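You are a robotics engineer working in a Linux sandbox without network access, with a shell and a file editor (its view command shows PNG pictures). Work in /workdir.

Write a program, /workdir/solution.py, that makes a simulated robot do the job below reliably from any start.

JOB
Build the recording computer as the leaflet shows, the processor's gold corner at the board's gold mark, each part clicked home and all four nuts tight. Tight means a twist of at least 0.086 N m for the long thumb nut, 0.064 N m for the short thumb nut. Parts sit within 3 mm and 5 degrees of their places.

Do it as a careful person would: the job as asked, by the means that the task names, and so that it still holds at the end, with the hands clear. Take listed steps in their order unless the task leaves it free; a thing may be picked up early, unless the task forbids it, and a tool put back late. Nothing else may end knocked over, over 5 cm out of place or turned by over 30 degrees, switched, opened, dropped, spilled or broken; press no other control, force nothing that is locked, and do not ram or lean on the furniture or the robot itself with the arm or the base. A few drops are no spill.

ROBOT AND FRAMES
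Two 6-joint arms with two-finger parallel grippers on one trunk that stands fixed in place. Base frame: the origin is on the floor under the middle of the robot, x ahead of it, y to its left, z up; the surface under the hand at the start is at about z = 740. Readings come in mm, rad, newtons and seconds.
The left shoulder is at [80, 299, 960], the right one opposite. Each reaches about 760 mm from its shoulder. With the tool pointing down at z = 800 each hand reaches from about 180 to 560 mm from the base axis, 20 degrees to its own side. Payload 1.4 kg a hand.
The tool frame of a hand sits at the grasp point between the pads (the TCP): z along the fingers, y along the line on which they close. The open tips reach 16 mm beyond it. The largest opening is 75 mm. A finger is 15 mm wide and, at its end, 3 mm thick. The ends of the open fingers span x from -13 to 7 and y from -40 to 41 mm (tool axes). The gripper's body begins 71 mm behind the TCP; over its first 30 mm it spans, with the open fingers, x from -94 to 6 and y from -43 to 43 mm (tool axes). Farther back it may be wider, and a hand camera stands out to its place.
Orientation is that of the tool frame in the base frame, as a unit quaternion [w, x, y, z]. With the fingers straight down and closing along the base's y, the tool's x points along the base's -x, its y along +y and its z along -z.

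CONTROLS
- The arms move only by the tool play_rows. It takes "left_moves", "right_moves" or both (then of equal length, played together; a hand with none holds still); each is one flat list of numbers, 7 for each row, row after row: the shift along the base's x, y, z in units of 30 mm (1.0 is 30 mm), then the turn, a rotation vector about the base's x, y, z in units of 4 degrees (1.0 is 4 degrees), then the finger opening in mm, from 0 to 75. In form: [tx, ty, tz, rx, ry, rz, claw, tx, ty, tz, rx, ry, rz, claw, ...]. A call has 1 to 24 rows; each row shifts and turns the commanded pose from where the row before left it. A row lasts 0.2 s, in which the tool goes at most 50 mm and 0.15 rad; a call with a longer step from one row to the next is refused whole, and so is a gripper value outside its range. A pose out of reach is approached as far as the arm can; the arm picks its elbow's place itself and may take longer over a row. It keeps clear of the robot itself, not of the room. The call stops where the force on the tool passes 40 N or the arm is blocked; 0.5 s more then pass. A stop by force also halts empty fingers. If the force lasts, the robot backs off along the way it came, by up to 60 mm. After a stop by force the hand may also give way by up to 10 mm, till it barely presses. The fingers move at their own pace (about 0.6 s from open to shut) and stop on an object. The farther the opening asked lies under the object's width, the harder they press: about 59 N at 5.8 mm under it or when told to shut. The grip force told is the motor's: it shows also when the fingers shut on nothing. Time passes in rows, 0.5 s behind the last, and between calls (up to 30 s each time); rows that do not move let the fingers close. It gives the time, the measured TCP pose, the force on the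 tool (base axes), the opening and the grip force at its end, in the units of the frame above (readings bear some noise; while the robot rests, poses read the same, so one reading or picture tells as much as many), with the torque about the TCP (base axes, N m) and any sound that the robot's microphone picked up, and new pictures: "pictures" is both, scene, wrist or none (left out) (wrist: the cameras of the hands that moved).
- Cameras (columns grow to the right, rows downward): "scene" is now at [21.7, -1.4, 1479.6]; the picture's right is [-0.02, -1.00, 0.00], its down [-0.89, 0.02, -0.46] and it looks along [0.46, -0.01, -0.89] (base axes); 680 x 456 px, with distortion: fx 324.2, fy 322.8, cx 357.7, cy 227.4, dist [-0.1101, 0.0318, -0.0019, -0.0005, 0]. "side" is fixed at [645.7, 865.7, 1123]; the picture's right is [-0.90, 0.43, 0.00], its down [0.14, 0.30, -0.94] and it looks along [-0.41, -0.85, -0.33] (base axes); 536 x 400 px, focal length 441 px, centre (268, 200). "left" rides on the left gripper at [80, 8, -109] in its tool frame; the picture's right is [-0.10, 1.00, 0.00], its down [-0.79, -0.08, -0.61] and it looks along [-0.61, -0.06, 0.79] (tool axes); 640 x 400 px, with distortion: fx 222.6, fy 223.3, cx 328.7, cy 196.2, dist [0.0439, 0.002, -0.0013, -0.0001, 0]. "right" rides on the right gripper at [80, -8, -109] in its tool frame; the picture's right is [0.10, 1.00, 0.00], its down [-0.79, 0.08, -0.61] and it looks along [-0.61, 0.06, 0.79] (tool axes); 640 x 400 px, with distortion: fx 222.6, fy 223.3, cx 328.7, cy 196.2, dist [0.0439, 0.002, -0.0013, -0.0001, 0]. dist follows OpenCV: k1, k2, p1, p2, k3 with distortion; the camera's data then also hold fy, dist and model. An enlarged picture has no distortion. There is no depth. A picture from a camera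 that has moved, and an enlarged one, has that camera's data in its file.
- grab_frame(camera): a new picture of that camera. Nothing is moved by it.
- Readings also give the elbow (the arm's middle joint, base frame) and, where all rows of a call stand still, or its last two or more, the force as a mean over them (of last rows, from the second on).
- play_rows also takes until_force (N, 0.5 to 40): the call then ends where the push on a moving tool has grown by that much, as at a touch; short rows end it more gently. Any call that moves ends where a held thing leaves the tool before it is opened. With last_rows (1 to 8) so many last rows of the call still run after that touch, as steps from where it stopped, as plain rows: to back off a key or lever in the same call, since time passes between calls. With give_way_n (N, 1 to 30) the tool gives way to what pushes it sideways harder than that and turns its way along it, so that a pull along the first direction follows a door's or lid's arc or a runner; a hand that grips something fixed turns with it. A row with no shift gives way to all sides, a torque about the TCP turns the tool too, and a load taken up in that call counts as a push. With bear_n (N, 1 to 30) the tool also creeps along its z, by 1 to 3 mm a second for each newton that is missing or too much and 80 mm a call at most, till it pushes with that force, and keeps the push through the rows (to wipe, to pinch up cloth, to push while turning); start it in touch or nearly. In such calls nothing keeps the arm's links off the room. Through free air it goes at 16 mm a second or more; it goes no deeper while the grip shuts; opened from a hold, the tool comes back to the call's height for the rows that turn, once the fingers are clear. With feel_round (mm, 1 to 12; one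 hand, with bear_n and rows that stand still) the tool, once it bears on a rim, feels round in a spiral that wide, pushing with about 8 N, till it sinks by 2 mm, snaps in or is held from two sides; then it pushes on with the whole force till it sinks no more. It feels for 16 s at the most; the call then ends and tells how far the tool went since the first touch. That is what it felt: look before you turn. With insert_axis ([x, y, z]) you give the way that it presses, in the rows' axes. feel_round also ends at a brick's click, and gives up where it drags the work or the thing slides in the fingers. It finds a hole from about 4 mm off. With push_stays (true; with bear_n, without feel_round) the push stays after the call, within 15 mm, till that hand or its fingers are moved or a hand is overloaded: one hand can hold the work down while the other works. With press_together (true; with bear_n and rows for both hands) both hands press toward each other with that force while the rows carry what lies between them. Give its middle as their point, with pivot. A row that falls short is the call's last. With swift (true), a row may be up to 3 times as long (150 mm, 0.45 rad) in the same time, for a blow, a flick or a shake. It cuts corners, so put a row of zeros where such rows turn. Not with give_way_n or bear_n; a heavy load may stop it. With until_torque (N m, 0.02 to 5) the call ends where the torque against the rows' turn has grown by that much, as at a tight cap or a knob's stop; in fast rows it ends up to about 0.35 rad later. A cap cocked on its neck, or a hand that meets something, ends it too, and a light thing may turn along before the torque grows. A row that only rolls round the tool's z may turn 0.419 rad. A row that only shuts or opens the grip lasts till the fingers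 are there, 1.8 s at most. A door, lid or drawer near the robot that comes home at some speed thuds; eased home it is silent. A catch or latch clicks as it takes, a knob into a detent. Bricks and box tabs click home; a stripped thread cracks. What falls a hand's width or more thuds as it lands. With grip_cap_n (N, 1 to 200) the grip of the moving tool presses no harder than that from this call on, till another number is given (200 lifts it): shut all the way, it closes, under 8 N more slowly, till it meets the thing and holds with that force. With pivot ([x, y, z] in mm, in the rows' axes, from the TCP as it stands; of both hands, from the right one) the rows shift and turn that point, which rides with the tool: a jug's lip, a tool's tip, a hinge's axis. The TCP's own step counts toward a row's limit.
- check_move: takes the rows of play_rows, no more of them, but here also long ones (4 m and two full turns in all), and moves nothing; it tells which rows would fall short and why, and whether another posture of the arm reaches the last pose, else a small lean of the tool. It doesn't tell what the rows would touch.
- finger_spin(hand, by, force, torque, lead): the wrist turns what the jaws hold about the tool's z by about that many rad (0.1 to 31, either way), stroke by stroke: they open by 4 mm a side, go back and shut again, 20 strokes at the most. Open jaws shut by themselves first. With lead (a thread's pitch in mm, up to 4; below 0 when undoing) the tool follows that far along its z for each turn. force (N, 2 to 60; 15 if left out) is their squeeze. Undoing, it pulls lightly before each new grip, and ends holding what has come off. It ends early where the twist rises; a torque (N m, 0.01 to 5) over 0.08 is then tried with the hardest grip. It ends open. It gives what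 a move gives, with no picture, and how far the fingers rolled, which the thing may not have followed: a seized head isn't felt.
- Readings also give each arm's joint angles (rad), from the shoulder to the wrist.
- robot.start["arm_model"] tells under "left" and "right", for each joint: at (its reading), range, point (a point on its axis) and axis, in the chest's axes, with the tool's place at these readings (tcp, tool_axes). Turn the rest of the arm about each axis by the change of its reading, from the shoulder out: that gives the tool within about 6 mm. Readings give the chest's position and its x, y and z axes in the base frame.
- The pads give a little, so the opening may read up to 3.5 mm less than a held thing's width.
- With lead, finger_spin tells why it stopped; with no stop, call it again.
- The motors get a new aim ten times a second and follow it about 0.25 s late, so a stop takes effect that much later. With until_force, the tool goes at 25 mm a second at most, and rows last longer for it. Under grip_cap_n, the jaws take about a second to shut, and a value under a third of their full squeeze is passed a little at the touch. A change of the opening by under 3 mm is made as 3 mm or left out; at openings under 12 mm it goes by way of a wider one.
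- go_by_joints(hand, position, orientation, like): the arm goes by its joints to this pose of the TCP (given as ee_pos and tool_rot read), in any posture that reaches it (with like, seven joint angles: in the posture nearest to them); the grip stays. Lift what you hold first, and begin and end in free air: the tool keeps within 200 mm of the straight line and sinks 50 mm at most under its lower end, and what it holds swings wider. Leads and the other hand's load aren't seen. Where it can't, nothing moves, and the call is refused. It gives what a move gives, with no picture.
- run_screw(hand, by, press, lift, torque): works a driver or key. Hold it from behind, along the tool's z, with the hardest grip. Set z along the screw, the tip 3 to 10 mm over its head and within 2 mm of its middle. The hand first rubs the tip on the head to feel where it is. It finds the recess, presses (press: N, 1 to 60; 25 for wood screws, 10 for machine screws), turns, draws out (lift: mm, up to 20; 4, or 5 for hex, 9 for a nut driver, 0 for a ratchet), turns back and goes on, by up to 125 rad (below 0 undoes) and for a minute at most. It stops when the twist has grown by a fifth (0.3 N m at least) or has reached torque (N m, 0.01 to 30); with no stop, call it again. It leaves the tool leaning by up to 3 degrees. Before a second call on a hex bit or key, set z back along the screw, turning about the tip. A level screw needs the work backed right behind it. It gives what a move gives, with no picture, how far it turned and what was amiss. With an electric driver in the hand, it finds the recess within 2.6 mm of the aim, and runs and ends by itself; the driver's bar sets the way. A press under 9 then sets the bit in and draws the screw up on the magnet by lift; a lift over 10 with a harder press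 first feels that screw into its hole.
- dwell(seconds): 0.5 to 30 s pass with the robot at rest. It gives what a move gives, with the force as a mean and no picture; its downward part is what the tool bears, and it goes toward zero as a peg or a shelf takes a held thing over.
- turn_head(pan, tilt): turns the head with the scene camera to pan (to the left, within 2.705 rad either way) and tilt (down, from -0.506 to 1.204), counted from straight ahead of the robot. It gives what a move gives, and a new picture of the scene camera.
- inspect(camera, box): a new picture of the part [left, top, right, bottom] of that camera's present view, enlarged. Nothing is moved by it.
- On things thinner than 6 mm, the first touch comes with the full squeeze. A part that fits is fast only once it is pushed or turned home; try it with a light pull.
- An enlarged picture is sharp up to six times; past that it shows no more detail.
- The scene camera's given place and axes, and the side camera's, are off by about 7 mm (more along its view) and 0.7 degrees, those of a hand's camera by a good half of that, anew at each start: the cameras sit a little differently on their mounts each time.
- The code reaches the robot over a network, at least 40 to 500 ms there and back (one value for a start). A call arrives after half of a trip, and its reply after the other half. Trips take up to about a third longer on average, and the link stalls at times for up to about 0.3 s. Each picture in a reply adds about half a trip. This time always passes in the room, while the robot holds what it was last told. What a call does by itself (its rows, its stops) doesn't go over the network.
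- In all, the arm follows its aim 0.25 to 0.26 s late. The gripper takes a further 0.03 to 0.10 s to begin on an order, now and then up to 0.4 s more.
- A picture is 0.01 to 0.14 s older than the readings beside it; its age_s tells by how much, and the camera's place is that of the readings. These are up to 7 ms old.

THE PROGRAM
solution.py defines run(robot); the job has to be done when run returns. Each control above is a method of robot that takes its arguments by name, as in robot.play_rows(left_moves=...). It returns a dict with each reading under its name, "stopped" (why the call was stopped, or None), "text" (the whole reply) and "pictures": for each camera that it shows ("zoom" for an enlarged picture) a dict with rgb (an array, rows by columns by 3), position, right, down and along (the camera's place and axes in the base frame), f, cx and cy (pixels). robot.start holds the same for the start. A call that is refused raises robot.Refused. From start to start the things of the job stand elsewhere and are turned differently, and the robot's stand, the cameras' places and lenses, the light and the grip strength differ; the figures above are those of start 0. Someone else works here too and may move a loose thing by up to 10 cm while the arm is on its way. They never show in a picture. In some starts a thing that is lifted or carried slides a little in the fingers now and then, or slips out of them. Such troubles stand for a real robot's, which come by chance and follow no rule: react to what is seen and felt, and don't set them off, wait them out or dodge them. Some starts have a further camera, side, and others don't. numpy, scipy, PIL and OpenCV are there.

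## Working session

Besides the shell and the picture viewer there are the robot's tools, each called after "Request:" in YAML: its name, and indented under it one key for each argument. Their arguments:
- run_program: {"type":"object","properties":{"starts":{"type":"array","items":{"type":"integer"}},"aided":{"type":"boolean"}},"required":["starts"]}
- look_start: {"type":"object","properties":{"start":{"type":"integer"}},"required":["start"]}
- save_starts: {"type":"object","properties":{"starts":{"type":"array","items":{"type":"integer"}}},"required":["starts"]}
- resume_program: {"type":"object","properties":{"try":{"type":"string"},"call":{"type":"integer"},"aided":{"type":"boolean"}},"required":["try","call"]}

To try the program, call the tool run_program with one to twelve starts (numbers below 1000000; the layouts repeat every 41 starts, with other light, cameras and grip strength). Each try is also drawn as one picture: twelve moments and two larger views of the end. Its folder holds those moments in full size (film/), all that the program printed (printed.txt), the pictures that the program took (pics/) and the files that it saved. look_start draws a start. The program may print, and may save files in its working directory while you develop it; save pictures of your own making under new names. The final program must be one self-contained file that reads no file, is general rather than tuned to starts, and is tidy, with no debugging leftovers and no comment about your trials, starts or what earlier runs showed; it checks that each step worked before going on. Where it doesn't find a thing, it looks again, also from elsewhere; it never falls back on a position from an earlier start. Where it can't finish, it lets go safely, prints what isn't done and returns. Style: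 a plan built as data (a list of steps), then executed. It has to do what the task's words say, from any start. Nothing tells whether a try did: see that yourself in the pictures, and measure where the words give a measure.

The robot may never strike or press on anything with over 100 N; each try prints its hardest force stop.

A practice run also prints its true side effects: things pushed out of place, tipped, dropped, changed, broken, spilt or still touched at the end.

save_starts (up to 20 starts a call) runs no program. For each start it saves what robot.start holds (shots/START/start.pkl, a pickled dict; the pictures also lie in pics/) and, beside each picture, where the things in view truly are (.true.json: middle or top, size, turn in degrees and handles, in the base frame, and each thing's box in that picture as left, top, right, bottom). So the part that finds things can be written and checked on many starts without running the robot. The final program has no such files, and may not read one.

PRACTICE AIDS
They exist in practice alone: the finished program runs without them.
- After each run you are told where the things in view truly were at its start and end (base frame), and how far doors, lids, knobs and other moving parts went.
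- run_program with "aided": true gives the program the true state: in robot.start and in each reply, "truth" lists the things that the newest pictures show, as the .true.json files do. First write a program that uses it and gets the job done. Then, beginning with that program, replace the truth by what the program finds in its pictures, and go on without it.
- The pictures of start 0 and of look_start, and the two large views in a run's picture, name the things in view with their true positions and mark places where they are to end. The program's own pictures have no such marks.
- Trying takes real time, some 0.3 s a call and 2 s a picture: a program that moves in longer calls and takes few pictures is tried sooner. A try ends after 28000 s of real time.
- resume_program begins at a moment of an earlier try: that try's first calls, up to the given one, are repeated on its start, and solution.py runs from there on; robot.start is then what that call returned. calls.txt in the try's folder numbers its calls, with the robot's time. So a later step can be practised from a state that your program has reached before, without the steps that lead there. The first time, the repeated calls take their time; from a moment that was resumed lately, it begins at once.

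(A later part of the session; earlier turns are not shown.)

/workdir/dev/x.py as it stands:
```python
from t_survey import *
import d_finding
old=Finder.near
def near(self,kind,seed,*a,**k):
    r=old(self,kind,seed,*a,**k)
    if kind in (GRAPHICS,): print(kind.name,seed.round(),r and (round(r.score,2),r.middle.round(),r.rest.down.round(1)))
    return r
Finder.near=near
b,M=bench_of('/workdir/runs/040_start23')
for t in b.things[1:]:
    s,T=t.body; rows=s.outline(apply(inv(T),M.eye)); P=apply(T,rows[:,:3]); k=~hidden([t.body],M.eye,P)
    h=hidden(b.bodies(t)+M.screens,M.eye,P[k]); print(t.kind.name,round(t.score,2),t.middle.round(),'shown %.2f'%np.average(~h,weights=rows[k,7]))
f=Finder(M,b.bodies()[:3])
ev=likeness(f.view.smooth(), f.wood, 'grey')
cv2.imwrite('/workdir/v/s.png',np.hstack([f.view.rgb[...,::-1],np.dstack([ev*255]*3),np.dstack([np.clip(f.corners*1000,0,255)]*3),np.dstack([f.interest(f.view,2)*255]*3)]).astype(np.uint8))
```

```bash
cd /workdir; cat src/c_vision.py
```

```text
from b_models import *


# ---------------------------------------------------------------- pictures

def camera_pose(shot):
    told = axes(*unit(np.array([shot["right"], shot["down"], shot["along"]], float)))
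    return at(turn(turn_of(told)), shot["position"])


class Picture:
    """An undistorted picture, the pose of the camera that took it, and the bodies that stood in its way."""

    def __init__(self, rgb, f, centre, pose, screens=()):
        self.rgb = rgb
        self.f = f
        self.centre = np.array(centre, float)
        self.pose = pose
        self.screens = list(screens)
        self.size = np.array(rgb.shape[1::-1])
        self.cache = {}

    def cut(self, points, grain=0.0):
        """The part that shows these points, made no finer than a grain in mm; None if they are out of sight."""
        if apply(inv(self.pose), points)[:, 2].min() < 10:
            return self
        pixels = self.project(points)
        low, high = (np.clip(p, 0, self.size).astype(int) for p in (pixels.min(0), pixels.max(0)))
        if (high - low).min() < 12:
            return None
        rgb = self.rgb[low[1]:high[1], low[0]:high[0]]
        scale = min(1.0, self.grain(points).mean() / max(grain, 1e-6))
        if scale < 1:
            rgb = cv2.resize(rgb, None, fx=scale, fy=scale, interpolation=cv2.INTER_AREA)
        return Picture(rgb, self.f * scale, (self.centre - low + 0.5) * scale - 0.5, self.pose, self.screens)

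    def from_above(self, xs, ys, z, cell):
        """The picture as it would be with the camera turned straight down, showing a rectangle at height z."""
        size = int((xs[1] - xs[0]) / cell), int((ys[1] - ys[0]) / cell)
        part = self.cut(np.array(list(itertools.product(xs, ys, [z]))), 0.7 * cell)
        if part is None:
            return None
        grid = shift(xs[0], ys[1], z) @ np.diag([cell, -cell, 1, 1])
        laid, valid = part.plan_view(grid, size)
        centre = (self.eye[0] - xs[0]) / cell, (ys[1] - self.eye[1]) / cell
        view = Picture(laid, (self.eye[2] - z) / cell, centre, axes(X, -Y, -Z, self.eye), self.screens)
        view.grid, view.valid = grid, cv2.erode(valid, np.ones((5, 5)))
        return view

    def free_of(self, bodies, margin=0):
        """A mask of the pixels where none of the bodies shows."""
        mask = np.zeros(self.size[::-1], np.uint8)
        for shape, T in bodies:
            for corners in shape.corners:
                points = apply(T, corners)
                if apply(inv(self.pose), points)[:, 2].min() > 5:
                    cv2.fillConvexPoly(mask, cv2.convexHull(self.project(points).astype(np.int32)), 1)
        return 1 - cv2.dilate(mask, np.ones((2 * margin + 1,) * 2))

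    @property
    def eye(self):
        return self.pose[:3, 3]

    def project(self, points):
        p = apply(inv(self.pose), points)
        return self.f * p[..., :2] / np.maximum(p[..., 2:], 1.0) + self.centre

    def rays(self, pixels):
        p = (np.asarray(pixels, float) - self.centre) / self.f
        return np.concatenate([p, np.ones_like(p[..., :1])], -1) @ self.pose[:3, :3].T

    def on_level(self, pixels, z):
        way = self.rays(pixels)
        return self.eye + way * (z - self.eye[2]) / way[..., 2:]

    def inside(self, pixels, border=3):
        return ((pixels > border) & (pixels < self.size - 1 - border)).all(-1)

    def grain(self, points):
        """Millimetres per pixel at these points."""
        return np.maximum(apply(inv(self.pose), points)[..., 2], 1.0) / self.f

    def slopes(self, points):
        """How the pixels of points move as the points move: n x 2 x 3."""
        p = apply(inv(self.pose), points)
        R = self.pose[:3, :3].T
        return (R[None, :2] - (p[:, :2] / p[:, 2:])[:, :, None] * R[None, 2:]) * (self.f / p[:, 2])[:, None, None]

    def smooth(self, sigma=0.7):
        if sigma not in self.cache:
            self.cache[sigma] = cv2.GaussianBlur(self.rgb.astype(np.float32), (0, 0), sigma)
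        return self.cache[sigma]

    def plan_view(self, grid, size, image=None):
        """The picture laid on a plane; grid takes (column, row, 0) to the world. Also gives where it is valid."""
        K = np.array([[self.f, 0, self.centre[0]], [0, self.f, self.centre[1]], [0, 0, 1]])
        H = K @ (inv(self.pose) @ grid)[:3, [0, 1, 3]]
        laid = cv2.warpPerspective(self.rgb if image is None else image, H, size, borderMode=cv2.BORDER_REPLICATE,
                                   flags=cv2.INTER_LINEAR | cv2.WARP_INVERSE_MAP)
        full = np.pad(np.ones(self.size[::-1] - 4, np.uint8), 2)
        valid = cv2.warpPerspective(full, H, size, flags=cv2.INTER_NEAREST | cv2.WARP_INVERSE_MAP)
        ahead = H[2, 0] * np.arange(size[0]) + H[2, 1] * np.arange(size[1])[:, None] + H[2, 2] > 1
        return laid, valid & ahead


def mosaic(tiles):
    """One picture from overlapping enlargements by the same camera."""
    f = np.median([tile.f for tile in tiles])
    spans = np.array([(np.array([[0, 0], tile.size]) - tile.centre) * f / tile.f for tile in tiles])
    low = spans.min((0, 1))
    whole = np.zeros(tuple((spans.max((0, 1)) - low)[::-1].astype(int) + 2) + (3,), np.uint8)
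    filled = np.zeros(whole.shape[:2], np.uint8)
    for tile, span in zip(tiles, spans):
        (left, top), (right, bottom) = (span - low).astype(int) + [[2], [-2]]
        scale = f / tile.f
        A = np.c_[scale * np.eye(2), -scale * tile.centre - low - (left, top)]
        laid = cv2.warpAffine(tile.rgb, A, (right - left, bottom - top), flags=cv2.INTER_CUBIC)
        depth = cv2.distanceTransform(np.pad(np.ones(laid.shape[:2], np.uint8), 1), cv2.DIST_L1, 3)[1:-1, 1:-1]
        area = slice(top, bottom), slice(left, right)
        whole[area] = cv2.blendLinear(laid, whole[area], depth, filled[area].astype(np.float32))
        filled[area] = np.maximum(filled[area], np.minimum(depth, 255))
    return Picture(whole, f, -low, tiles[0].pose)


def sample(image, pixels):
    shape = pixels.shape[:-1]
    pixels = pixels.reshape(-1, 2).astype(np.float32)
    count = len(pixels)
    pixels = np.pad(pixels, ((0, 256 - count % 256), (0, 0))).reshape(-1, 256, 2)
    values = cv2.remap(image, pixels, None, cv2.INTER_LINEAR, borderMode=cv2.BORDER_REPLICATE)
    return values.reshape((-1,) + image.shape[2:])[:count].reshape(shape + image.shape[2:])


def rigid_slopes(points, pivot):
    """How points move with a small turn about a pivot and a small shift: n x 3 x 6."""
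    arms = points - pivot
    return np.concatenate([np.stack([np.cross(a, arms) for a in (X, Y, Z)], -1),
                           np.broadcast_to(np.eye(3), (len(points), 3, 3))], -1)


def spread(degrees, mm):
    """Information matrix of a pose that is known this well in each axis."""
    return np.diag(np.r_[rad(np.ones(3) * degrees), np.ones(3) * mm] ** -2.0)


def spread_in(frame, pose, degrees, mm):
    """Information matrix of a pose that is known this well about the axes and at the origin of a frame."""
    R = frame[:3, :3].T
    A = np.vstack([np.c_[R, 0 * R], R @ rigid_slopes(frame[None, :3, 3], pose[:3, 3])[0]])
    return A.T @ spread(degrees, mm) @ A


# ---------------------------------------------------------------- texture charts, by which a camera finds its pose

def texture(rgb, sigma):
    grey = np.log(rgb.astype(np.float32).mean(2) + 12)
    fine = cv2.GaussianBlur(grey, (0, 0), sigma) - cv2.GaussianBlur(grey, (0, 0), 3.5 * sigma)
    return fine / np.sqrt(cv2.GaussianBlur(fine * fine, (0, 0), 6 * sigma) + 1e-5)


class Chart:
    """The texture of a flat surface, laid out from pictures of known pose."""

    def __init__(self, pictures, frame, xs, ys, z, cell, patch):
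        self.frame = frame
        self.cell = cell
        self.half = int(patch / cell / 2)
        self.grid = shift(xs[0], ys[0], z) @ np.diag([cell, cell, 1, 1])
        self.size = int((xs[1] - xs[0]) / cell), int((ys[1] - ys[0]) / cell)
        total = np.zeros(self.size[::-1] + (4,), np.float32)
        for picture in pictures:
            laid, valid = picture.plan_view(frame @ self.grid, self.size)
            weight = cv2.distanceTransform(np.pad(valid, 1), cv2.DIST_L2, 3)[1:-1, 1:-1, None] ** 2
            total += np.dstack([laid, valid]) * weight
        self.rgb = total[..., :3] / (total[..., 3:] + 1e-6)
        self.valid = (total[..., 3] > 0).astype(np.uint8)
        self.texture = texture(self.rgb, 1.2)

    def forget(self, picture, bodies):
        """Blanks what the bodies covered in a picture."""
        free = picture.free_of(bodies, 2)
        self.valid &= picture.plan_view(self.frame @ self.grid, self.size, free)[0]

    def points(self, cells):
        cells = np.asarray(cells, float)
        return apply(self.frame @ self.grid, np.concatenate([cells, 0 * cells[..., :1]], -1))

    def cells(self, points):
        return apply(np.linalg.inv(self.frame @ self.grid), points)[..., :2]

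    def patches(self, picture, bodies, most):
        """Middles of patches of the chart that the picture should show freely and sharply."""
        h = self.half
        cells = np.mgrid[h:self.size[0] - h:h, h:self.size[1] - h:h].reshape(2, -1).T
        cells = cells[cv2.blur(self.valid.astype(np.float32), (2 * h + 1, 2 * h + 1))[cells[:, 1], cells[:, 0]] > 0.9]
        middles = self.points(cells)
        sight = middles - picture.eye
        coarse = picture.grain(middles) * norm(sight, axis=1) / np.maximum(-sight[:, 2], 1)
        cells = cells[picture.inside(picture.project(middles)) & (coarse < 4.0 * self.cell)]
        probes = self.points(cells[:, None] + 0.8 * h * np.array(list(itertools.product((-1, 0, 1), repeat=2))))
        free = picture.inside(picture.project(probes), 0).all(1)
        cells, probes = cells[free], probes[free]
        covered = hidden(bodies + picture.screens, picture.eye, probes.reshape(-1, 3) + 0.3 * Z).reshape(-1, 9)
        cells = cells[covered.sum(1) <= 1]
        return cells[np.random.default_rng(0).permutation(len(cells))[:most]]

    def matches(self, picture, cells, reach):
        """For each patch that is found: its point, its pixel and the weights of its two directions."""
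        h, r = self.half, int(reach / self.cell) + 2
        if not len(cells):
            return []
        low = cells.min(0) - h - r - 8
        size = tuple(int(v) for v in cells.max(0) + h + r + 9 - low)
        finest = np.percentile(picture.grain(self.points(cells)), 30)
        source = picture.smooth(round(max(0.3, 0.4 * self.cell / finest), 1))
        seen = texture(picture.plan_view(self.frame @ self.grid @ shift(*low), size, source)[0], 1.2)
        found = []
        for cell in cells:
            (x, y), (u, v) = cell, cell - low
            score = cv2.matchTemplate(seen[v - h - r:v + h + r + 1, u - h - r:u + h + r + 1],
                                      self.texture[y - h:y + h + 1, x - h:x + h + 1], cv2.TM_CCOEFF_NORMED)
            _, best, _, (i, j) = cv2.minMaxLoc(score)
            if best < 0.5 or min(i, j) == 0 or max(i, j) == 2 * r:
                continue
            s = score[j - 1:j + 2, i - 1:i + 2]
            twist = (s[0, 2] + s[2, 0] - s[0, 0] - s[2, 2]) / 4
            bend = np.array([[2 * best - s[1, 0] - s[1, 2], twist], [twist, 2 * best - s[0, 1] - s[2, 1]]])
            firm, ways = np.linalg.eigh(bend)
            firm = np.maximum(firm, 1e-3)
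            offset = ways @ (ways.T @ [s[1, 2] - s[1, 0], s[2, 1] - s[0, 1]] / 2 / firm)
            place = self.points(cell + [i - r, j - r] + np.clip(offset, -1, 1))
            weights = (ways * np.sqrt(firm / (1.05 - best))).T @ self.frame[:2, :2].T / self.cell
            found.append((self.points(cell), picture.project(place), 3.0 * weights))
        return found


def locate(picture, charts, bodies, reach, degrees, mm):
    """Corrects the picture's pose by the charts. Gives the number of agreeing patches and the pose's covariance."""
    guess, prior = picture.pose, spread(degrees, mm)
    agreeing, information = 0, prior
    while True:
        found = [m for chart in charts for m in chart.matches(picture, chart.patches(picture, bodies, 160), reach)]
        if len(found) < 6:
            picture.pose = guess
            return 0, np.linalg.inv(prior)
        points, pixels, weights = (np.array(column) for column in zip(*found))

        def misfit():
            seen = picture.on_level(pixels, points[:, 2:])
            way = (seen - picture.eye) / (seen - picture.eye)[:, 2:]
            J = rigid_slopes(seen, picture.eye)
            return np.einsum("nij,nj->ni", weights, (points - seen)[:, :2]), weights @ (J - way[:, :, None] * J[:, 2:])[:, :2]

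        if reach > 4:
            miss, J = misfit()
            picks = np.random.default_rng(0).integers(len(points), size=(400, 4))
            A, b = J[picks].reshape(-1, 8, 6), miss[picks].reshape(-1, 8, 1)
            steps = np.linalg.solve(A.transpose(0, 2, 1) @ A + prior, A.transpose(0, 2, 1) @ b)[..., 0]
            votes = np.exp(-((miss - np.einsum("nij,kj->kni", J, steps)) ** 2).sum(2) / 30).sum(1)
            picture.pose = nudged(picture.pose, steps[votes.argmax()])
        for scale in (5, 3, 2, 1.5, 1.5, 1.5):
            miss, J = misfit()
            trust = 1 / (1 + (miss ** 2).sum(1) / scale ** 2) ** 2
            information = np.einsum("n,nij,nik->jk", trust, J, J) + prior
            pull = np.einsum("n,nij,ni->j", trust, J, miss) + prior @ step_to(picture.pose, guess)
            picture.pose = nudged(picture.pose, np.linalg.solve(information, pull))
        agreeing = int((trust > 0.25).sum())
        if reach <= 3:
            return agreeing, np.linalg.inv(information)
        reach = 3 if reach <= 12 else 8


# ---------------------------------------------------------------- fitting shapes to the edges in pictures

def contrast(change, level):
    """Strength of a change of colour; a change of hue counts more than one of light."""
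    change = change / (level + 20)
    light = change.mean(-1, keepdims=True)
    return np.sqrt(light[..., 0] ** 2 + 4 * ((change - light) ** 2).sum(-1))


def visible_edges(picture, shape, pose, bodies):
    """Indices into the shape's outline, points, directions and weights of the edges that the picture should show."""
    rows = shape.outline(apply(inv(pose), picture.eye))
    points, tangents = apply(pose, rows[:, :3]), rows[:, 3:6] @ pose[:3, :3].T
    keep = np.flatnonzero(picture.inside(picture.project(points))
                          & (abs((tangents * unit(points - picture.eye)).sum(1)) < 0.95))
    keep = keep[~hidden([(shape, pose)], picture.eye, points[keep])]
    keep = keep[~hidden(bodies, picture.eye, points[keep])]
    keep = keep[~hidden(picture.screens, picture.eye, points[keep], 0.5)]
    return keep, points[keep], tangents[keep], rows[keep, 7]


def edge_offsets(picture, points, tangents, reach):
    """For each edge point: the way across it, how far off (mm) the likeliest edge in the picture lies, how clear it is."""
    grain = picture.grain(points)
    slopes = picture.slopes(points)
    along = unit(np.einsum("nij,nj->ni", slopes, tangents))
    across = along[:, ::-1] * [-1, 1]
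    span = np.clip(reach / grain, 2.0, 40.0)
    steps = np.linspace(-1, 1, 25 if span.max() < 10 else 61)
    gap = (span * (steps[1] - steps[0]))[:, None]
    pixels = picture.project(points)[:, None] + across[:, None] * (span[:, None] * steps)[..., None]
    image = picture.smooth()
    before, after = (sum(sample(image, pixels + (0.7 * s * across + t * along)[:, None]) for t in (-2, 0, 2)) / 3
                     for s in (-1, 1))
    strength = contrast(after - before, (before + after).mean(1, keepdims=True) / 2)
    left, middle, right = strength[:, :-2], strength[:, 1:-1], strength[:, 2:]
    clear = middle ** 2 / (middle ** 2 + 0.07 ** 2) * ((middle >= left) & (middle >= right))
    best = (clear * middle ** 0.3 * np.exp(-1.2 * steps[1:-1] ** 2)).argmax(1)[:, None]
    left, middle, right, clear = (np.take_along_axis(a, best, 1) for a in (left, middle, right, clear))
    fine = np.clip((right - left) / (2 * np.maximum(2 * middle - left - right, 1e-6)), -1, 1)
    offsets = (span[:, None] * steps[best + 1] + fine * gap)[:, 0]
    return np.einsum("ni,nij->nj", across, slopes) * grain[:, None], offsets * grain, clear[:, 0]


def fit(shape, pose, pictures, bodies, prior, reaches=(3, 1.5, 0.8), guess=None):
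    """Moves a shape onto its edges. Gives the pose, the share of its edges that were found, and the information."""
    guess = pose if guess is None else guess
    share, information = 0.0, prior
    for reach in reaches:
        seen = [(p, *visible_edges(p, shape, pose, bodies)[1:]) for p in pictures]
        seen = [(p, apply(inv(pose), points), tangents, weights) for p, points, tangents, weights in seen if len(points) > 3]
        if not seen:
            return pose, 0.0, prior
        for _ in range(3):
            columns = []
            for picture, local, tangents, weights in seen:
                points = apply(pose, local)
                ways, offsets, clear = edge_offsets(picture, points, tangents, reach)
                J = np.einsum("ni,nij->nj", ways, rigid_slopes(points, pose[:3, 3]))
                columns.append((J, offsets, clear, weights, picture.grain(points) + 0.15))
            J, offsets, clear, weights, grain = (np.concatenate(c) for c in zip(*columns))
            step = np.zeros(6)
            for scale in (0.8, 0.5, 0.3, 0.3):
                scale = np.maximum(scale * reach, 0.7 * grain)
                trust = weights * clear / (1 + ((offsets - J @ step) / scale) ** 2) ** 2 / (grain + 0.3 * scale) ** 2
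                information = J.T @ (J * trust[:, None]) + prior
                step = np.linalg.solve(information, J.T @ (trust * offsets) + prior @ step_to(pose, guess))
            pose = nudged(pose, step)
            share = (weights * clear * np.exp(-((offsets - J @ step) / (1.3 * grain)) ** 2)).sum() / weights.sum()
    return pose, share, information


# ---------------------------------------------------------------- searching for shapes

HUES = {"red": (-8, 26, 0.35), "orange": (-53, 15, 0.5), "gold": (-82, 16, 0.5), "green": (186, 28, 0.17),
        "blue": (130, 26, 0.38), "purple": (67, 25, 0.35)}


def chroma(rgb):
    light = np.log(rgb.astype(np.float32) + 4)
    return light[..., ::2] - light[..., 1:2]


def likeness(rgb, wood, colour):
    """From 0 to 1: how much each pixel has a colour, given the chroma of the wood as this camera sees it."""
    a, b = np.moveaxis(chroma(rgb) - np.float32(wood), -1, 0)
    if colour == "grey":
        return np.clip((0.77 * b - 0.64 * a - 0.07) / 0.1, 0, 1) * np.clip((0.3 - np.hypot(a + 0.2, b - 0.25)) / 0.08, 0, 1)
    hue, width, least = HUES[colour]
    off = abs((np.degrees(np.arctan2(b - 0.14, a + 0.12)) - hue + 180) % 360 - 180)
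    return np.clip((width - off) / 5 + 0.5, 0, 1) * np.clip((np.hypot(a + 0.12, b - 0.14) - least) / 0.1, 0, 1)


def edge_field(picture, blur):
    """At each pixel, how clearly an edge runs nearby, as a vector at twice the edge's angle."""
    image = picture.smooth(0.8)
    level = image.mean(2, keepdims=True) + 20
    changes = [cv2.Sobel(image, -1, dx, 1 - dx) / level / 4 for dx in (1, 0)]
    gx, gy = (np.dstack([g.mean(2), 2 * (g - g.mean(2, keepdims=True))]) for g in changes)
    xx, yy, xy = (gx * gx).sum(2), (gy * gy).sum(2), (gx * gy).sum(2)
    field = np.dstack([yy - xx, -2 * xy]) / (xx + yy + 0.13 ** 2)[..., None]
    field = cv2.GaussianBlur(field, (0, 0), blur) * max(1.0, 1.1 * blur)
    return field / np.maximum(norm(field, axis=2, keepdims=True), 1)


def hunt(picture, wood, shape, poses, radius, cell, interest):
    """Slides the shape, in each of the poses, over the table by up to a radius. Gives (score, pose), best first.

    interest tells for a view how much each pixel counts.
    """
    middle, size = shape.ball()
    x, y, z = apply(poses[0], middle)
    half = int(size * norm(picture.eye - (x, y, z)) / (picture.eye[2] - z) / cell) + 3
    reach = (half + 0.5) * cell + radius
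    view = picture.from_above(pm(reach, x), pm(reach, y), z, cell)
    if view is None:
        return []
    layers = np.dstack([edge_field(view, 1.0)] + [likeness(view.smooth(), wood, colour) for colour in shape.spots])
    layers = (layers * interest(view)[..., None]).astype(np.float32)
    corner = view.project([x, y, z]) - half
    found = []
    for pose in poses:
        stamp = np.zeros((2 * half + 1, 2 * half + 1, layers.shape[2]), np.float32)

        def mark(points, layer, values):
            u, v = np.clip(np.round(view.project(points) - corner), 0, 2 * half).astype(int).T
            np.add.at(stamp, (v, u, layer), values)

        eye = apply(inv(pose), view.eye)
        rows = shape.outline(eye)
        rows = rows[~shape.hides(eye, rows[:, :3])]
        points = apply(pose, rows[:, :3])
        along = unit(view.project(points + rows[:, 3:6] @ pose[:3, :3].T) - view.project(points))
        weights = rows[:, 6] / rows[:, 6].sum()
        mark(points, 0, weights * (along[:, 0] ** 2 - along[:, 1] ** 2))
        mark(points, 1, weights * 2 * along[:, 0] * along[:, 1])
        for layer, spots in enumerate(shape.spots.values(), 2):
            spots = spots[~shape.hides(eye, spots)]
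            mark(apply(pose, spots), layer, 0.5 / len(shape.spots) / max(len(spots), 1))
        _, score, _, place = cv2.minMaxLoc(cv2.matchTemplate(layers, stamp, cv2.TM_CCORR))
        found.append((score, shift(*(place - corner) * [cell, -cell]) @ pose))
    return sorted(found, key=lambda entry: -entry[0])


def recognise(pictures, shape, pose, bodies, prior):
    """Tries many poses that the prior allows and fits the likeliest. Gives the best and the share of its edges found."""
    rng, root, stamps = np.random.default_rng(0), np.linalg.cholesky(np.linalg.inv(prior)), []
    for picture in pictures:
        _, points, tangents, weights = visible_edges(picture, shape, pose, bodies)
        if len(points) >= 8:
            along, skip = unit(np.einsum("nij,nj->ni", picture.slopes(points), tangents)), 1 + len(points) // 160
            stamp = np.c_[along[:, 0] ** 2 - along[:, 1] ** 2, 2 * along[:, 0] * along[:, 1]] * weights[:, None]
            stamps.append((picture, points[::skip] - pose[:3, 3], skip * stamp[::skip], float(picture.grain(points).mean())))
    if not stamps:
        return pose, 0.0

    def likeliest(steps, blur, count):
        """The steps that bring the edges best onto those of the pictures, no two of them alike."""
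        turns, scores, tracks, best = Rotation.from_rotvec(steps[:, :3]).as_matrix().transpose(0, 2, 1), 0, [], []
        for picture, points, stamp, grain in stamps:
            pixels = np.concatenate([picture.project(points @ turns[k] + pose[:3, 3] + steps[k, None, 3:]).astype(np.float32)
                                     for k in np.array_split(np.arange(len(steps)), 6)])
            scores = scores + (sample(edge_field(picture, round(max(blur / grain, 1.0), 1)), pixels) * stamp).sum((1, 2))
            tracks.append(pixels[:, ::4] * np.float32(grain))
        tracks = np.concatenate(tracks, 1)
        for _ in range(count):
            best.append(scores.argmax())
            scores[abs(tracks - tracks[best[-1]]).max((1, 2)) < 1.5] = -np.inf
        return steps[best]

    steps = rng.normal(size=(3000, 6)) @ root.T
    for scale, blur, count in ((0.4, 1.0, 30), (0.15, 0.6, 12)):
        steps = likeliest(steps, blur, count)
        steps = np.vstack([steps, np.repeat(steps, 1500 // count, 0) + scale * rng.normal(size=(1500, 6)) @ root.T])
    tries = [fit(shape, nudged(pose, step), pictures, bodies, prior, (1.6, 0.8), pose)[:2] for step in likeliest(steps, 0.5, 5)]
    return max(tries, key=lambda entry: entry[1] - 0.004 * step_to(pose, entry[0]) @ prior @ step_to(pose, entry[0]))


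def colour_share(picture, wood, shape, pose, bodies):
    """How well the picture shows the shape's colours where they should be."""
    shares = []
    for colour, spots in shape.spots.items():
        points = apply(pose, spots)
        points = points[picture.inside(picture.project(points))]
        points = points[~hidden([(shape, pose)] + bodies + picture.screens, picture.eye, points)]
        if len(points) > 2:
            shares.append(likeness(sample(picture.smooth(), picture.project(points)), wood, colour).mean())
    return np.mean(shares) if shares else 0.5
```

```bash
cd /workdir; sed -n 1,330p src/b_models.py | cut -c1-200
```

```text
from a_geometry import *


# ---------------------------------------------------------------- the robot's own shapes

def pm(half, middle=0.0):
    return middle - half, middle + half


def finger_shape(side):
    """One finger, its inner face at y = 0."""
    shape = Shape(3.0)
    levels = ((16, -5, 3, 1.8), (3, -17, 5.1, 3), (-11, -33, 7.6, 4.6), (-35, -56, 17, 16), (-60, -92, 25, 26), (-70, -85, 25, 26))
    for pair in zip(levels, levels[1:]):
        shape.solid([(x, side * y, z) for z, back, thick, heel in pair for x, y in ((6.3, 0), (back, 0), (6.3, thick), (back, heel))])
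    return shape


def finger_outline(opening):
    """The edges of both fingers that the hand's camera sees."""
    shape = Shape(1.0)
    outer = ((3.06, 14.4), (4.93, 3.9), (6.5, -5.1), (7.6, -11.1), (10.06, -17.1), (13.4, -25.1))
    inner = ((6.3, 16), (-4.6, 16), (-7.7, 12.9), (-16.7, 2.9), (-23, -7.1))
    for side in (1, -1):
        y = side * opening / 2
        for chain in ([(6.3, y + side * t, z) for t, z in outer], [(x, y, z) for x, z in inner]):
            for a, b in zip(chain, chain[1:]):
                shape.line(a, b)
        shape.line((6.3, y + side * 0.4, 16), (6.3, y + side * 2.4, 16), 4)
    return shape


FINGERS = {side: finger_shape(side) for side in (1, -1)}
PALM = (Shape(8.0).box((-96, 8), pm(44), (-87, -58)).rod(-44, 0, 34, (-200, -85)).box((-94, -70), pm(16), (-118, -87))
        .box((-20, 70), pm(10), (-135, -114))
        .solid(apply(shift(81, 0, -121.5) @ turn(Y * rad(-37.5)), list(itertools.product(pm(14), pm(22), pm(14))))))
WRIST_SHAPE = Shape(8.0).box(pm(45), pm(40), (-114, -29)).solid(
    [(x, 36 * np.cos(a), 36 * np.sin(a)) for x in (-102, -30) for a in (np.arange(8) + 0.5) * PI / 4])
FOREARM_SHAPE = Shape(15.0).rod(0, 0, 48, (-35, 280))
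UPPER_ARM_SHAPE = Shape(15.0).rod(0, 0, 32, (0, 264))
TRUNK = Shape(15.0).box((-100, 164.5), pm(432), (797.5, 861)).box((-100, 115), pm(250), (600, 800))
TABLE_TOP = Shape(400.0).box((0, 1200), pm(1000), (TABLE - 200, TABLE))


def finger_bodies(tool, opening):
    return [(shape, tool @ shift(y=side * opening / 2)) for side, shape in FINGERS.items()]


def hand_bodies(tool, opening):
    return finger_bodies(tool, opening) + [(PALM, tool)]


def lift_for(tool, body, way=Z):
    """How far the tool has to back off along a way for its fingertips to be clear of a body."""
    tips = apply(tool, [(6.3, 0, 16), (-5, 0, 16), (-17, 0, 3)])
    return max((apply(body[1], body[0].wire) @ way).max() - (tips @ way).min() + 4, 12)


# ---------------------------------------------------------------- the frame with its board; z = 0 is the table

BOARD_TOP = 26.4
MEMORY_SLOTS = [(x, 41.8) for x in (-82, 82, -104, 104)]
STUDS = [(x, 50) for x in (-52, 52)]
POSTS = [(-141, -58.2), (-141, -103.1)]
BAYS = [(145, 30), (173, 30)]


def frame_shape():
    shape = Shape(4.0).box((-156, 192), pm(130), (8.6, 12.6), foot=0.3).box(pm(122), pm(122), (24.8, BOARD_TOP), foot=0.3)

    def socket(xs, ys, top):
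        shape.box(xs, ys, (BOARD_TOP, top), foot=0.5)

    for x, y in MEMORY_SLOTS:
        socket(pm(3.47, x), pm(71, y), 32.4)
    socket((-110.5, -19.5), pm(4.04, -58), 37.4)
    socket((-110.5, -83), pm(4.04, -103), 37.4)
    socket(pm(14, 82), pm(14, -82), 31.4)
    socket(pm(23.5), pm(23.5, 50), 31.4)
    for x, y in itertools.product((-18.5, 18.5), (31.5, 68.5)):
        shape.box(pm(5, x), pm(5, y), (31.4, 34.4), 0, 0, 0)
    for x, y in STUDS:
        shape.rod(x, y, 3.6, (BOARD_TOP, 40), 0.3, 0.3, 0).rod(x, y, 2, (40, 57), 0.3, 0.3, 0)
    for x, y in POSTS:
        shape.rod(x, y, 4.6, (12.6, 91.3), 0.5, 0.3, 0).rod(x, y, 2, (91.3, 102), 0.5, 0.3, 0)
    for x, y in BAYS:
        shape.box(pm(8.1, x), pm(39.8, y), (12.6, 32.6))
    shape.box(pm(42), (84, 106), (BOARD_TOP, 37), 0, 0, 0)
    shape.paint("green", (-60, 60), (-115, -15), BOARD_TOP).paint("green", (-68, -30), (20, 80), BOARD_TOP, 3)
    return shape.paint("grey", (128, 186), (-124, -50), 12.6).paint("grey", (-152, -130), (-30, 124), 12.6)


FRAME_BULK = Shape(12.0).box((-156, 192), pm(130), (-40, 12.6)).box(pm(122), pm(122), (-40, BOARD_TOP))


# ---------------------------------------------------------------- the parts; z = 0 is a part's lowest point

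def processor_shape():
    shape = Shape(1.5).box(pm(20), pm(20), (0, 2), sides=0, foot=0.5).box(pm(19.1), pm(19.1), (2, 6.2), foot=0.3)
    shape.line((-5.1, -19.1, 6.2), (-19.1, -5.1, 6.2), 3)
    shape.dots("gold", [(x - 17, y - 17, 6.2) for x in (0, 2, 4, 6) for y in (0, 2, 4, 6) if x + y < 8])
    return shape.paint("grey", (-5, 16), (-5, 16), 6.2)


def heat_sink_shape():
    shape = Shape().box(pm(60), pm(9), (4, 7), sides=0, foot=0.3).box(pm(28), pm(28), (7, 36.1), top=0.3)
    shape.box(pm(28), pm(28), (36.1, 41.1), foot=0).rect(pm(25.3), pm(25.3), 41.1).box(pm(18), pm(18), (0, 4), 0, 0, 0)
    for x in (-52, 52):
        shape.ring(x, 0, 7, 2.7).paint("grey", pm(4, 0.8 * x), pm(6), 7, 3)
    return shape.paint("grey", pm(23), pm(23), 41.1)


def fan_shape():
    shape = Shape().box(pm(25), pm(25), (0, 20)).ring(0, 0, 20, 23.4, 0.5)
    shape.dots("blue", [(r * np.cos(a), r * np.sin(a), 20) for r in (12, 16, 19) for a in np.arange(16) * PI / 8])
    return shape.dots("grey", [(x, y, 20) for x in (-22, 22) for y in (-22, 22)] + [(0, 0, 20)])


def chip_cooler_shape():
    shape = Shape(2.0).box(pm(18), pm(18), (5.4, 21)).box(pm(10), pm(10), (0, 5.4), 0, 0, 0)
    return shape.paint("purple", pm(16), pm(16), 21, 7)


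def nut_shape(height, colour):
    shape = Shape(1.5).rod(0, 0, 10, (height - 12, height), 1, 0.5, 0.4).rod(0, 0, 5.5, (0, height - 12), 0, 0.4, 0.5)
    shape.ring(0, 0, height, 2.25, 1.5).ring(0, 0, 0, 2.25, 1.5)
    around = [(np.cos(a), np.sin(a)) for a in np.arange(12) * PI / 6]
    rings = ((7, height), (4.5, height), (4, 0), (10, height - 6), (5.5, 0.5 * (height - 12)), (8, height - 12))
    return shape.dots(colour, [(r * c, r * s, z) for r, z in rings for c, s in around])


def memory_shape():
    shape = Shape(3.0).box(pm(3.3), pm(65.2), (6.8, 38.8)).box(pm(0.8), pm(66.7), (0, 6.8), 0, 0.3, 0.3)
    shape.rect(pm(2.4), pm(60), 39).paint("grey", 0, pm(56), 39, 12)
    for x, ys in itertools.product((-3.3, 3.3), ((-61, -25), (25, 61))):
        shape.paint("red", x, ys, (16, 35), 4)
    return shape


def card_shape(length, tongue):
    """A card; x = 0 at the hole in its tab, y = 0 in its board."""
    shape = Shape(3.0).box((-7.8, 14.5), pm(8), (62.2, 63), 2, 0, 0).ring(0, 0, 63, 3).box((14.1, 15), (-14, 6.2), (9, 63))
    return shape.box((15, length), pm(0.8), (9.4, 61.2), foot=0.7).box((33.9, tongue), pm(0.8), (1.1, 9.4), 0, 1, 1)


def graphics_shape():
    shape = card_shape(165, 118.7).box((43, 157), (-15.8, -0.8), (11, 58.5), 0.7, 0.7, 0.7)
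    shape.paint("grey", (25, 158), 0.8, (15, 55), 7).paint("grey", (48, 152), -15.8, (15, 55), 7)
    return shape.paint("grey", (48, 152), (-12, -4), 58.5)


def sound_shape():
    shape = card_shape(127.6, 55).box((55.1, 118.4), (-11.5, -0.8), (14, 56.4), 0.6, 0.6, 0.6)
    shape.box((15, 29), (-10.9, -0.8), (13, 54), 0.4, 0.4, 0.4)
    shape.paint("blue", (25, 122), 0.8, (15, 55), 7).paint("blue", (58, 114), -11.5, (18, 51), 6)
    return shape.paint("blue", (58, 114), (-9, -3), 56.4)


def drive_shape():
    shape = Shape(3.0).box(pm(3.5), pm(35), (0, 100), foot=0.5)
    shape.loop([(-3.55, y, z) for y, z in ((-27.6, 39.5), (27.6, 39.5), (27.6, 88.5), (-27.6, 88.5))])
    for y in (-1, 1):
        shape.paint("orange", -3.5, pm(1.5, 24.5 * y), (43, 85), 4).paint("grey", -3.5, 31.5 * y, (30, 95))
    return shape.paint("orange", -3.5, pm(22), (42, 45), 4).paint("grey", 0, pm(30), 100, 8)


# ---------------------------------------------------------------- what else stands on the table

def pin_board_shape():
    shape = Shape(4.0).box(pm(100), pm(22), (0, 10), foot=0.5)
    for x in (-75, -25, 25, 75):
        shape.rod(x, 0, 2, (10, 20), 0.2, 0, 0)
    return shape


def leaflet_shape(height):
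    """The leaflet on its stand, up to a height."""
    lean = 0.27 * height
    shape = Shape(5.0).solid([(x, y, z) for y in pm(210) for x, z in ((0, 0), (lean, height), (2.2 * lean, 0))])
    shape.line((-0.2, -210, 1), (-0.2, 210, 1))
    for y in pm(210):
        shape.line((-0.2, y, 1), (lean - 0.2, y, height), 3)
    return shape.paint("grey", 1.2, pm(204), 5, 40)


def brink_shape():
    """The drop before the table's near edge, as a slab just under the table's top."""
    shape = Shape(100.0)
    for y in range(-750, 750, 150):
        shape.box((-150, 0), (y, y + 150), (-2, -1), 0, 0, 0)
    return shape


# ---------------------------------------------------------------- kinds of things

@dataclass(eq=False)
class Rest:
    """A way to lie: the side that points down, the height of what bears it, and how far it may stray from both."""
    down: np.ndarray
    height: float = 0.0
    degrees: float = 0.5
    mm: float = 0.5
    rare: bool = False
    level: tuple = (0, 0, 0)    # an axis about which it cannot lean


@dataclass(eq=False)
class Grasp:
    pose: np.ndarray            # of the tool, in the part's frame
    width: float
    cost: float
    step: float = 0.0           # by how much the part may be narrower, if the fingers end just beside its widest place

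    def fits(self, reading):
        """Whether the fingers have caught the part, going by the opening that they read."""
        return -min(3.8, 0.8 * self.width) - self.step < reading - self.width < 2.5


def pinch(axis, width, points, cost=0.0, step=0.0, more_angles=()):
    """Grasps that close along an axis at one of the points, the best point first, with the fingers at any angle."""
    first = np.roll(axis, 1)
    for point, sign, angle in itertools.product(points, (1, -1), rad(np.r_[0:360:15, more_angles])):
        way = apply(turn(axis * angle), first)
        pose = axes(np.cross(sign * axis, way), sign * axis, way, point) @ shift(-0.7, 0, -12)
        yield Grasp(pose, width, cost + norm(np.subtract(point, points[0])) / 40, step)


@dataclass(eq=False)
class Kind:
    name: str
    shape: Shape
    colour: str                 # what gives it away in a picture
    folds: int                  # how many turns about its z leave it the same; 0 if it is round
    rests: list
    pinches: list = ()
    plug: tuple = (0, 0, 0)     # where it meets resistance as it is pushed home

    def resting(self, rest, yaw):
        """Its pose in that rest, with its middle over the origin."""
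        T = turn(Z * yaw) @ (turn(Y * PI) if rest.down[2] > 0.99 else swing(rest.down, -Z))
        x, y, _ = apply(T, self.shape.ball()[0])
        return shift(-x, -y, TABLE + rest.height - apply(T, self.shape.wire)[:, 2].min()) @ T

    def likenesses(self):
        """The turns that leave it the same."""
        return np.array([turn(Z * a) for a in np.linspace(0, 2 * PI, self.folds or 24, endpoint=False)])

    def leanings(self):
        """Rests all round, in which it may lean on something after a fall."""
        middle, wire = self.shape.ball()[0], self.shape.wire
        sector = 2 * PI / (self.folds or 1000)
        downs = [np.array([np.sin(a) * np.cos(b), np.sin(a) * np.sin(b), np.cos(a)]) for a in rad(np.arange(7.5, 180, 15))
                 for b in np.linspace(0, sector, math.ceil(sector * np.sin(a) / rad(18)), endpoint=False)]
        heights = [((wire - middle) @ down).max() for down in downs]
        return [Rest(down, 0, 12, 8, True) for down, height in zip(downs, heights) if height < min(heights) + 25]

    def grasps(self):
        """Its grasps in which nothing but the pads touches it."""
        body = [(self.shape, np.eye(4))]
        return [grasp for entry in self.pinches for grasp in pinch(*entry)
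                if clearance(finger_bodies(grasp.pose, grasp.width + 2), body, 1) > 0
                and clearance([(PALM, grasp.pose)], body, 6) > 5]


def block(name, length, width, height):
    return Kind(name, Shape(4.0).box(pm(length / 2), pm(width / 2), (0, height), foot=0.5), "", 2, [Rest(-Z)])


def tumbled(*downs):
    return [Rest(down, 0, 3, 3, True) for down in downs]


def nut_rests(side):
    return [Rest(down, height, degrees) for down, degrees in ((-Z, 0.5), (Z, 0.5), (side, 3)) for height in (0, 10)]


def upright(*heights):
    return [(0, 0, z) for z in heights]


CARD_RESTS = [Rest(-Z, 9.1, 2, level=Y)] + [Rest(side * Y, 0, 6, 6) for side in (1, -1)] + [
    Rest(unit(side * Y + lean * Z), 3, 8, 6, True) for side in (1, -1) for lean in (0.3, -0.3)]

FRAME = Kind("frame", frame_shape(), "green", 1, [Rest(-Z, 8.6 + dz, 0.3, 15) for dz in (0, -14, 14)])
LEAFLET_FOOT = Kind("leaflet", leaflet_shape(60), "", 1, [Rest(-Z)])
LEAFLET = Kind("leaflet", leaflet_shape(320), "", 1, [Rest(-Z)])
BRINK = Kind("table's edge", brink_shape(), "", 1, [Rest(-Z)])
PIN_BOARD = Kind("pin board", pin_board_shape(), "", 2, [Rest(-Z)])
MEMORY_RACK = block("memory rack", 132, 151, 14)
CARD_RACK = block("card rack", 170, 122, 16)
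STAND = block("stand", 140, 90, 18)
PROCESSOR = Kind("processor", processor_shape(), "gold", 1, [Rest(-Z, 26), Rest(-Z, rare=True)] + tumbled(Z),
                 [(axis, 40, upright(4.5, 6, 7.5, 0.8, -1.5)) for axis in (X, Y)])
HEAT_SINK = Kind("heat sink", heat_sink_shape(), "grey", 2, [Rest(-Z)] + tumbled(Z, Y),
                 [(axis, 56, upright(26, 33)) for axis in (X, Y)])
LONG_NUT = Kind("long nut", nut_shape(46, "grey"), "", 0, nut_rests(unit(X - 0.132 * Z)), [(Y, 20, upright(39))])
FAN = Kind("fan", fan_shape(), "blue", 4, [Rest(-Z)] + tumbled(X), [(X, 50, upright(12, 15, 6))])
MEMORY = Kind("memory stick", memory_shape(), "red", 2, [Rest(-Z, 6.5, 3, level=X)] + tumbled(X),
              [(X, 6.6, [(0, y, z) for y in (0, 14, 35, 55) for z in (26, 32)]),
               (Z, 39, [(x, y, 19.5) for x in (1.8, -1.8) for y in (35, 0, -35)], 1)])
CHIP_COOLER = Kind("chip cooler", chip_cooler_shape(), "purple", 4, [Rest(-Z)] + tumbled(X), [(X, 36, upright(12, 15, 8))])
GRAPHICS = Kind("graphics card", graphics_shape(), "grey", 1, CARD_RESTS,
                [(Y, 16.6, [(x, -7.5, z) for x, z in ((76, 44), (60, 44), (95, 44), (120, 44), (145, 35))]),
                 (Z, 60.1, [(x, y, 31.1) for x in (90, 65, 112) for y in (0, -4)], 0.3),
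                 (Z, 47.5, [(x, -9.5, 34.75) for x in (90, 65, 120)], 0.3)], (76, 0, 0))
SOUND = Kind("sound card", sound_shape(), "blue", 1, CARD_RESTS,
             [(Y, 12.3, [(x, -5.35, z) for x, z in ((64, 44), (80, 44), (105, 44), (64, 26), (105, 26))]),
              (Y, 1.6, [(42, 0, z) for z in (50, 56, 18)]),
              (Y, 1.6, [(x, 0, 61.4) for x in (50, 85, 115)], 1.2),
              (Z, 51.8, [(x, y, 35.3) for x in (70, 100) for y in (0, -4, -7.5)], 0.3, 7),
              (Z, 60.1, [(44, -1, 31.1)], 0.3)], (44, 0, 0))
SHORT_NUT = Kind("short nut", nut_shape(17, "gold"), "gold", 0, nut_rests(X), [(Y, 20, upright(10, 12.5), 0, 0, (37, 143, 217, 323))])
DRIVE = Kind("drive", drive_shape(), "orange", 1, [Rest(-Z, 5, 2, level=X)] + tumbled(X, -X),
             [(X, 7, [(0, 0, 80), (0, 0, 90), (0, 20, 80), (0, -20, 80), (0, 20, 50), (0, -20, 50), (0, 0, 20)]),
              (Y, 70, upright(80, 92, 62, 45), 1.0), (Y, 70, [(x, 0, z) for x in (1.6, -1.6) for z in (50, 30, 70)], 1.0)])
```

```bash
cd /workdir; grep -n "def play" -A32 src/e_arm.py | cut -c1-170; cd dev; timeout 300 python x.py
```

```text
219:    def play(self, commands, opening=None, **options):
220-        """Plays one row for each commanded pose. Gives the last reply."""
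221-        self.opening = self.opening if opening is None else float(np.clip(opening, 0, 75))
222-        commands = [T for A, B in zip([self.command] + commands, commands) for T in between(A, B, 48, 0.147)]
223-        for first in range(0, len(commands), 24):
224-            path = [self.command] + commands[first:first + 24]
225-            steps = [step_to(A, B) for A, B in zip(path, path[1:])]
226-            rows = [float(v) for step in steps for v in (*step[3:] / 30, *step[:3] / rad(4), self.opening)]
227-            reply = self.rig.call("play_rows", **{self.hand + "_moves": rows}, **options)
228-            self.command = path[-1]
229-            short = re.search(r"out of reach.*?row (\d+):.*?short by ([\d.]+) mm", reply["text"])
230-            if short and not reply["stopped"]:
231-                row = int(short[1])
232-                self.command = nudged(path[row], -steps[row - 1] * min(float(short[2]) / (norm(steps[row - 1][3:]) + 0.1), 1))
233-                reply = {**reply, "stopped": "out of reach"}
234-            elif "lies on the row" in reply["text"]:
235-                path = [T for A, B in zip(path, path[1:]) for T in between(A, B, 0.3, 0.005)]
236-                self.command = min(path, key=lambda T: sum(apart(T, self.reading)))
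237-            elif reply["stopped"]:
238-                self.command = self.reading
239-            PLAYED(self, len(steps), reply)  # dev
240-            if reply["stopped"]:
241-                break
242-        return reply
243-
244-    def command_for(self, T, force=0):
245-        """The command under which the tool truly is at a pose while the plug of the held part pushes with a force."""
246-        torques = 0
247-        if np.any(force):
248-            q, plug = self.calibration.bare_joints(T), apply(self.hold, self.held.kind.plug)
249-            places = np.array([apply(tool_pose(self.side, q + step), plug) for step in 1e-3 * np.eye(7, 6)])
250-            torques = (places[:6] - places[6]) @ force
251-        return nudged(tool_pose(self.side, self.calibration.joints(T, torques) + GIVE * torques), self.trail)
graphics card [670. 172. 740.] (np.float64(0.49), array([674., 194., 758.]), array([-0., -1., -0.]))
graphics card [ 284. -156.  740.] (np.float64(0.24), array([ 281., -133.,  759.]), array([-0., -1., -0.]))
graphics card [752. 156. 740.] (np.float64(0.42), array([678., 197., 756.]), array([-0., -1., -0.]))
graphics card [684.  90. 740.] (np.float64(0.37), array([706., 141., 780.]), array([-0., -0., -1.]))
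graphics card [664. 162. 740.] (np.float64(0.46), array([676., 196., 757.]), array([-0., -1., -0.]))
graphics card [684.  82. 740.] (np.float64(0.37), array([706., 141., 780.]), array([-0., -0., -1.]))
graphics card [ 274. -140.  740.] (np.float64(0.23), array([ 283., -152.,  762.]), array([-0., -1., -0.]))
graphics card [670. 172. 740.] (np.float64(0.43), array([672., 196., 756.]), array([-0. , -1. , -0.3]))
graphics card [ 284. -156.  740.] (np.float64(0.21), array([ 281., -137.,  759.]), array([ 0. ,  1. , -0.3]))
graphics card [752. 156. 740.] (np.float64(0.43), array([672., 196., 756.]), array([-0. , -1. , -0.3]))
graphics card [684.  90. 740.] (np.float64(0.43), array([674., 112., 757.]), array([-0. , -1. , -0.3]))
graphics card [664. 162. 740.] (np.float64(0.43), array([672., 196., 756.]), array([-0. , -1. , -0.3]))
graphics card [684.  82. 740.] (np.float64(0.43), array([673., 109., 756.]), array([-0. , -1. , -0.3]))
graphics card [ 274. -140.  740.] (np.float64(0.17), array([ 284., -156.,  764.]), array([ 0. ,  1. , -0.3]))
leaflet 0.0 [711. -40. 899.] shown 1.00Traceback (most recent call last):
  File "/workdir/dev/x.py", line 12, in <module>
    h=hidden(b.bodies(t)+M.screens,M.eye,P[k]); print(t.kind.name,round(t.score,2),t.middle.round(),'shown %.2f'%np.average(~h,weights=rows[k,7]))
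                                                                                                                 ~~~~~~~~~~^^^^^^^^^^^^^^^^^^^^^^
    raise ZeroDivisionError(
        "Weights sum to zero, can't be normalized")
ZeroDivisionError: Weights sum to zero, can't be normalized
```

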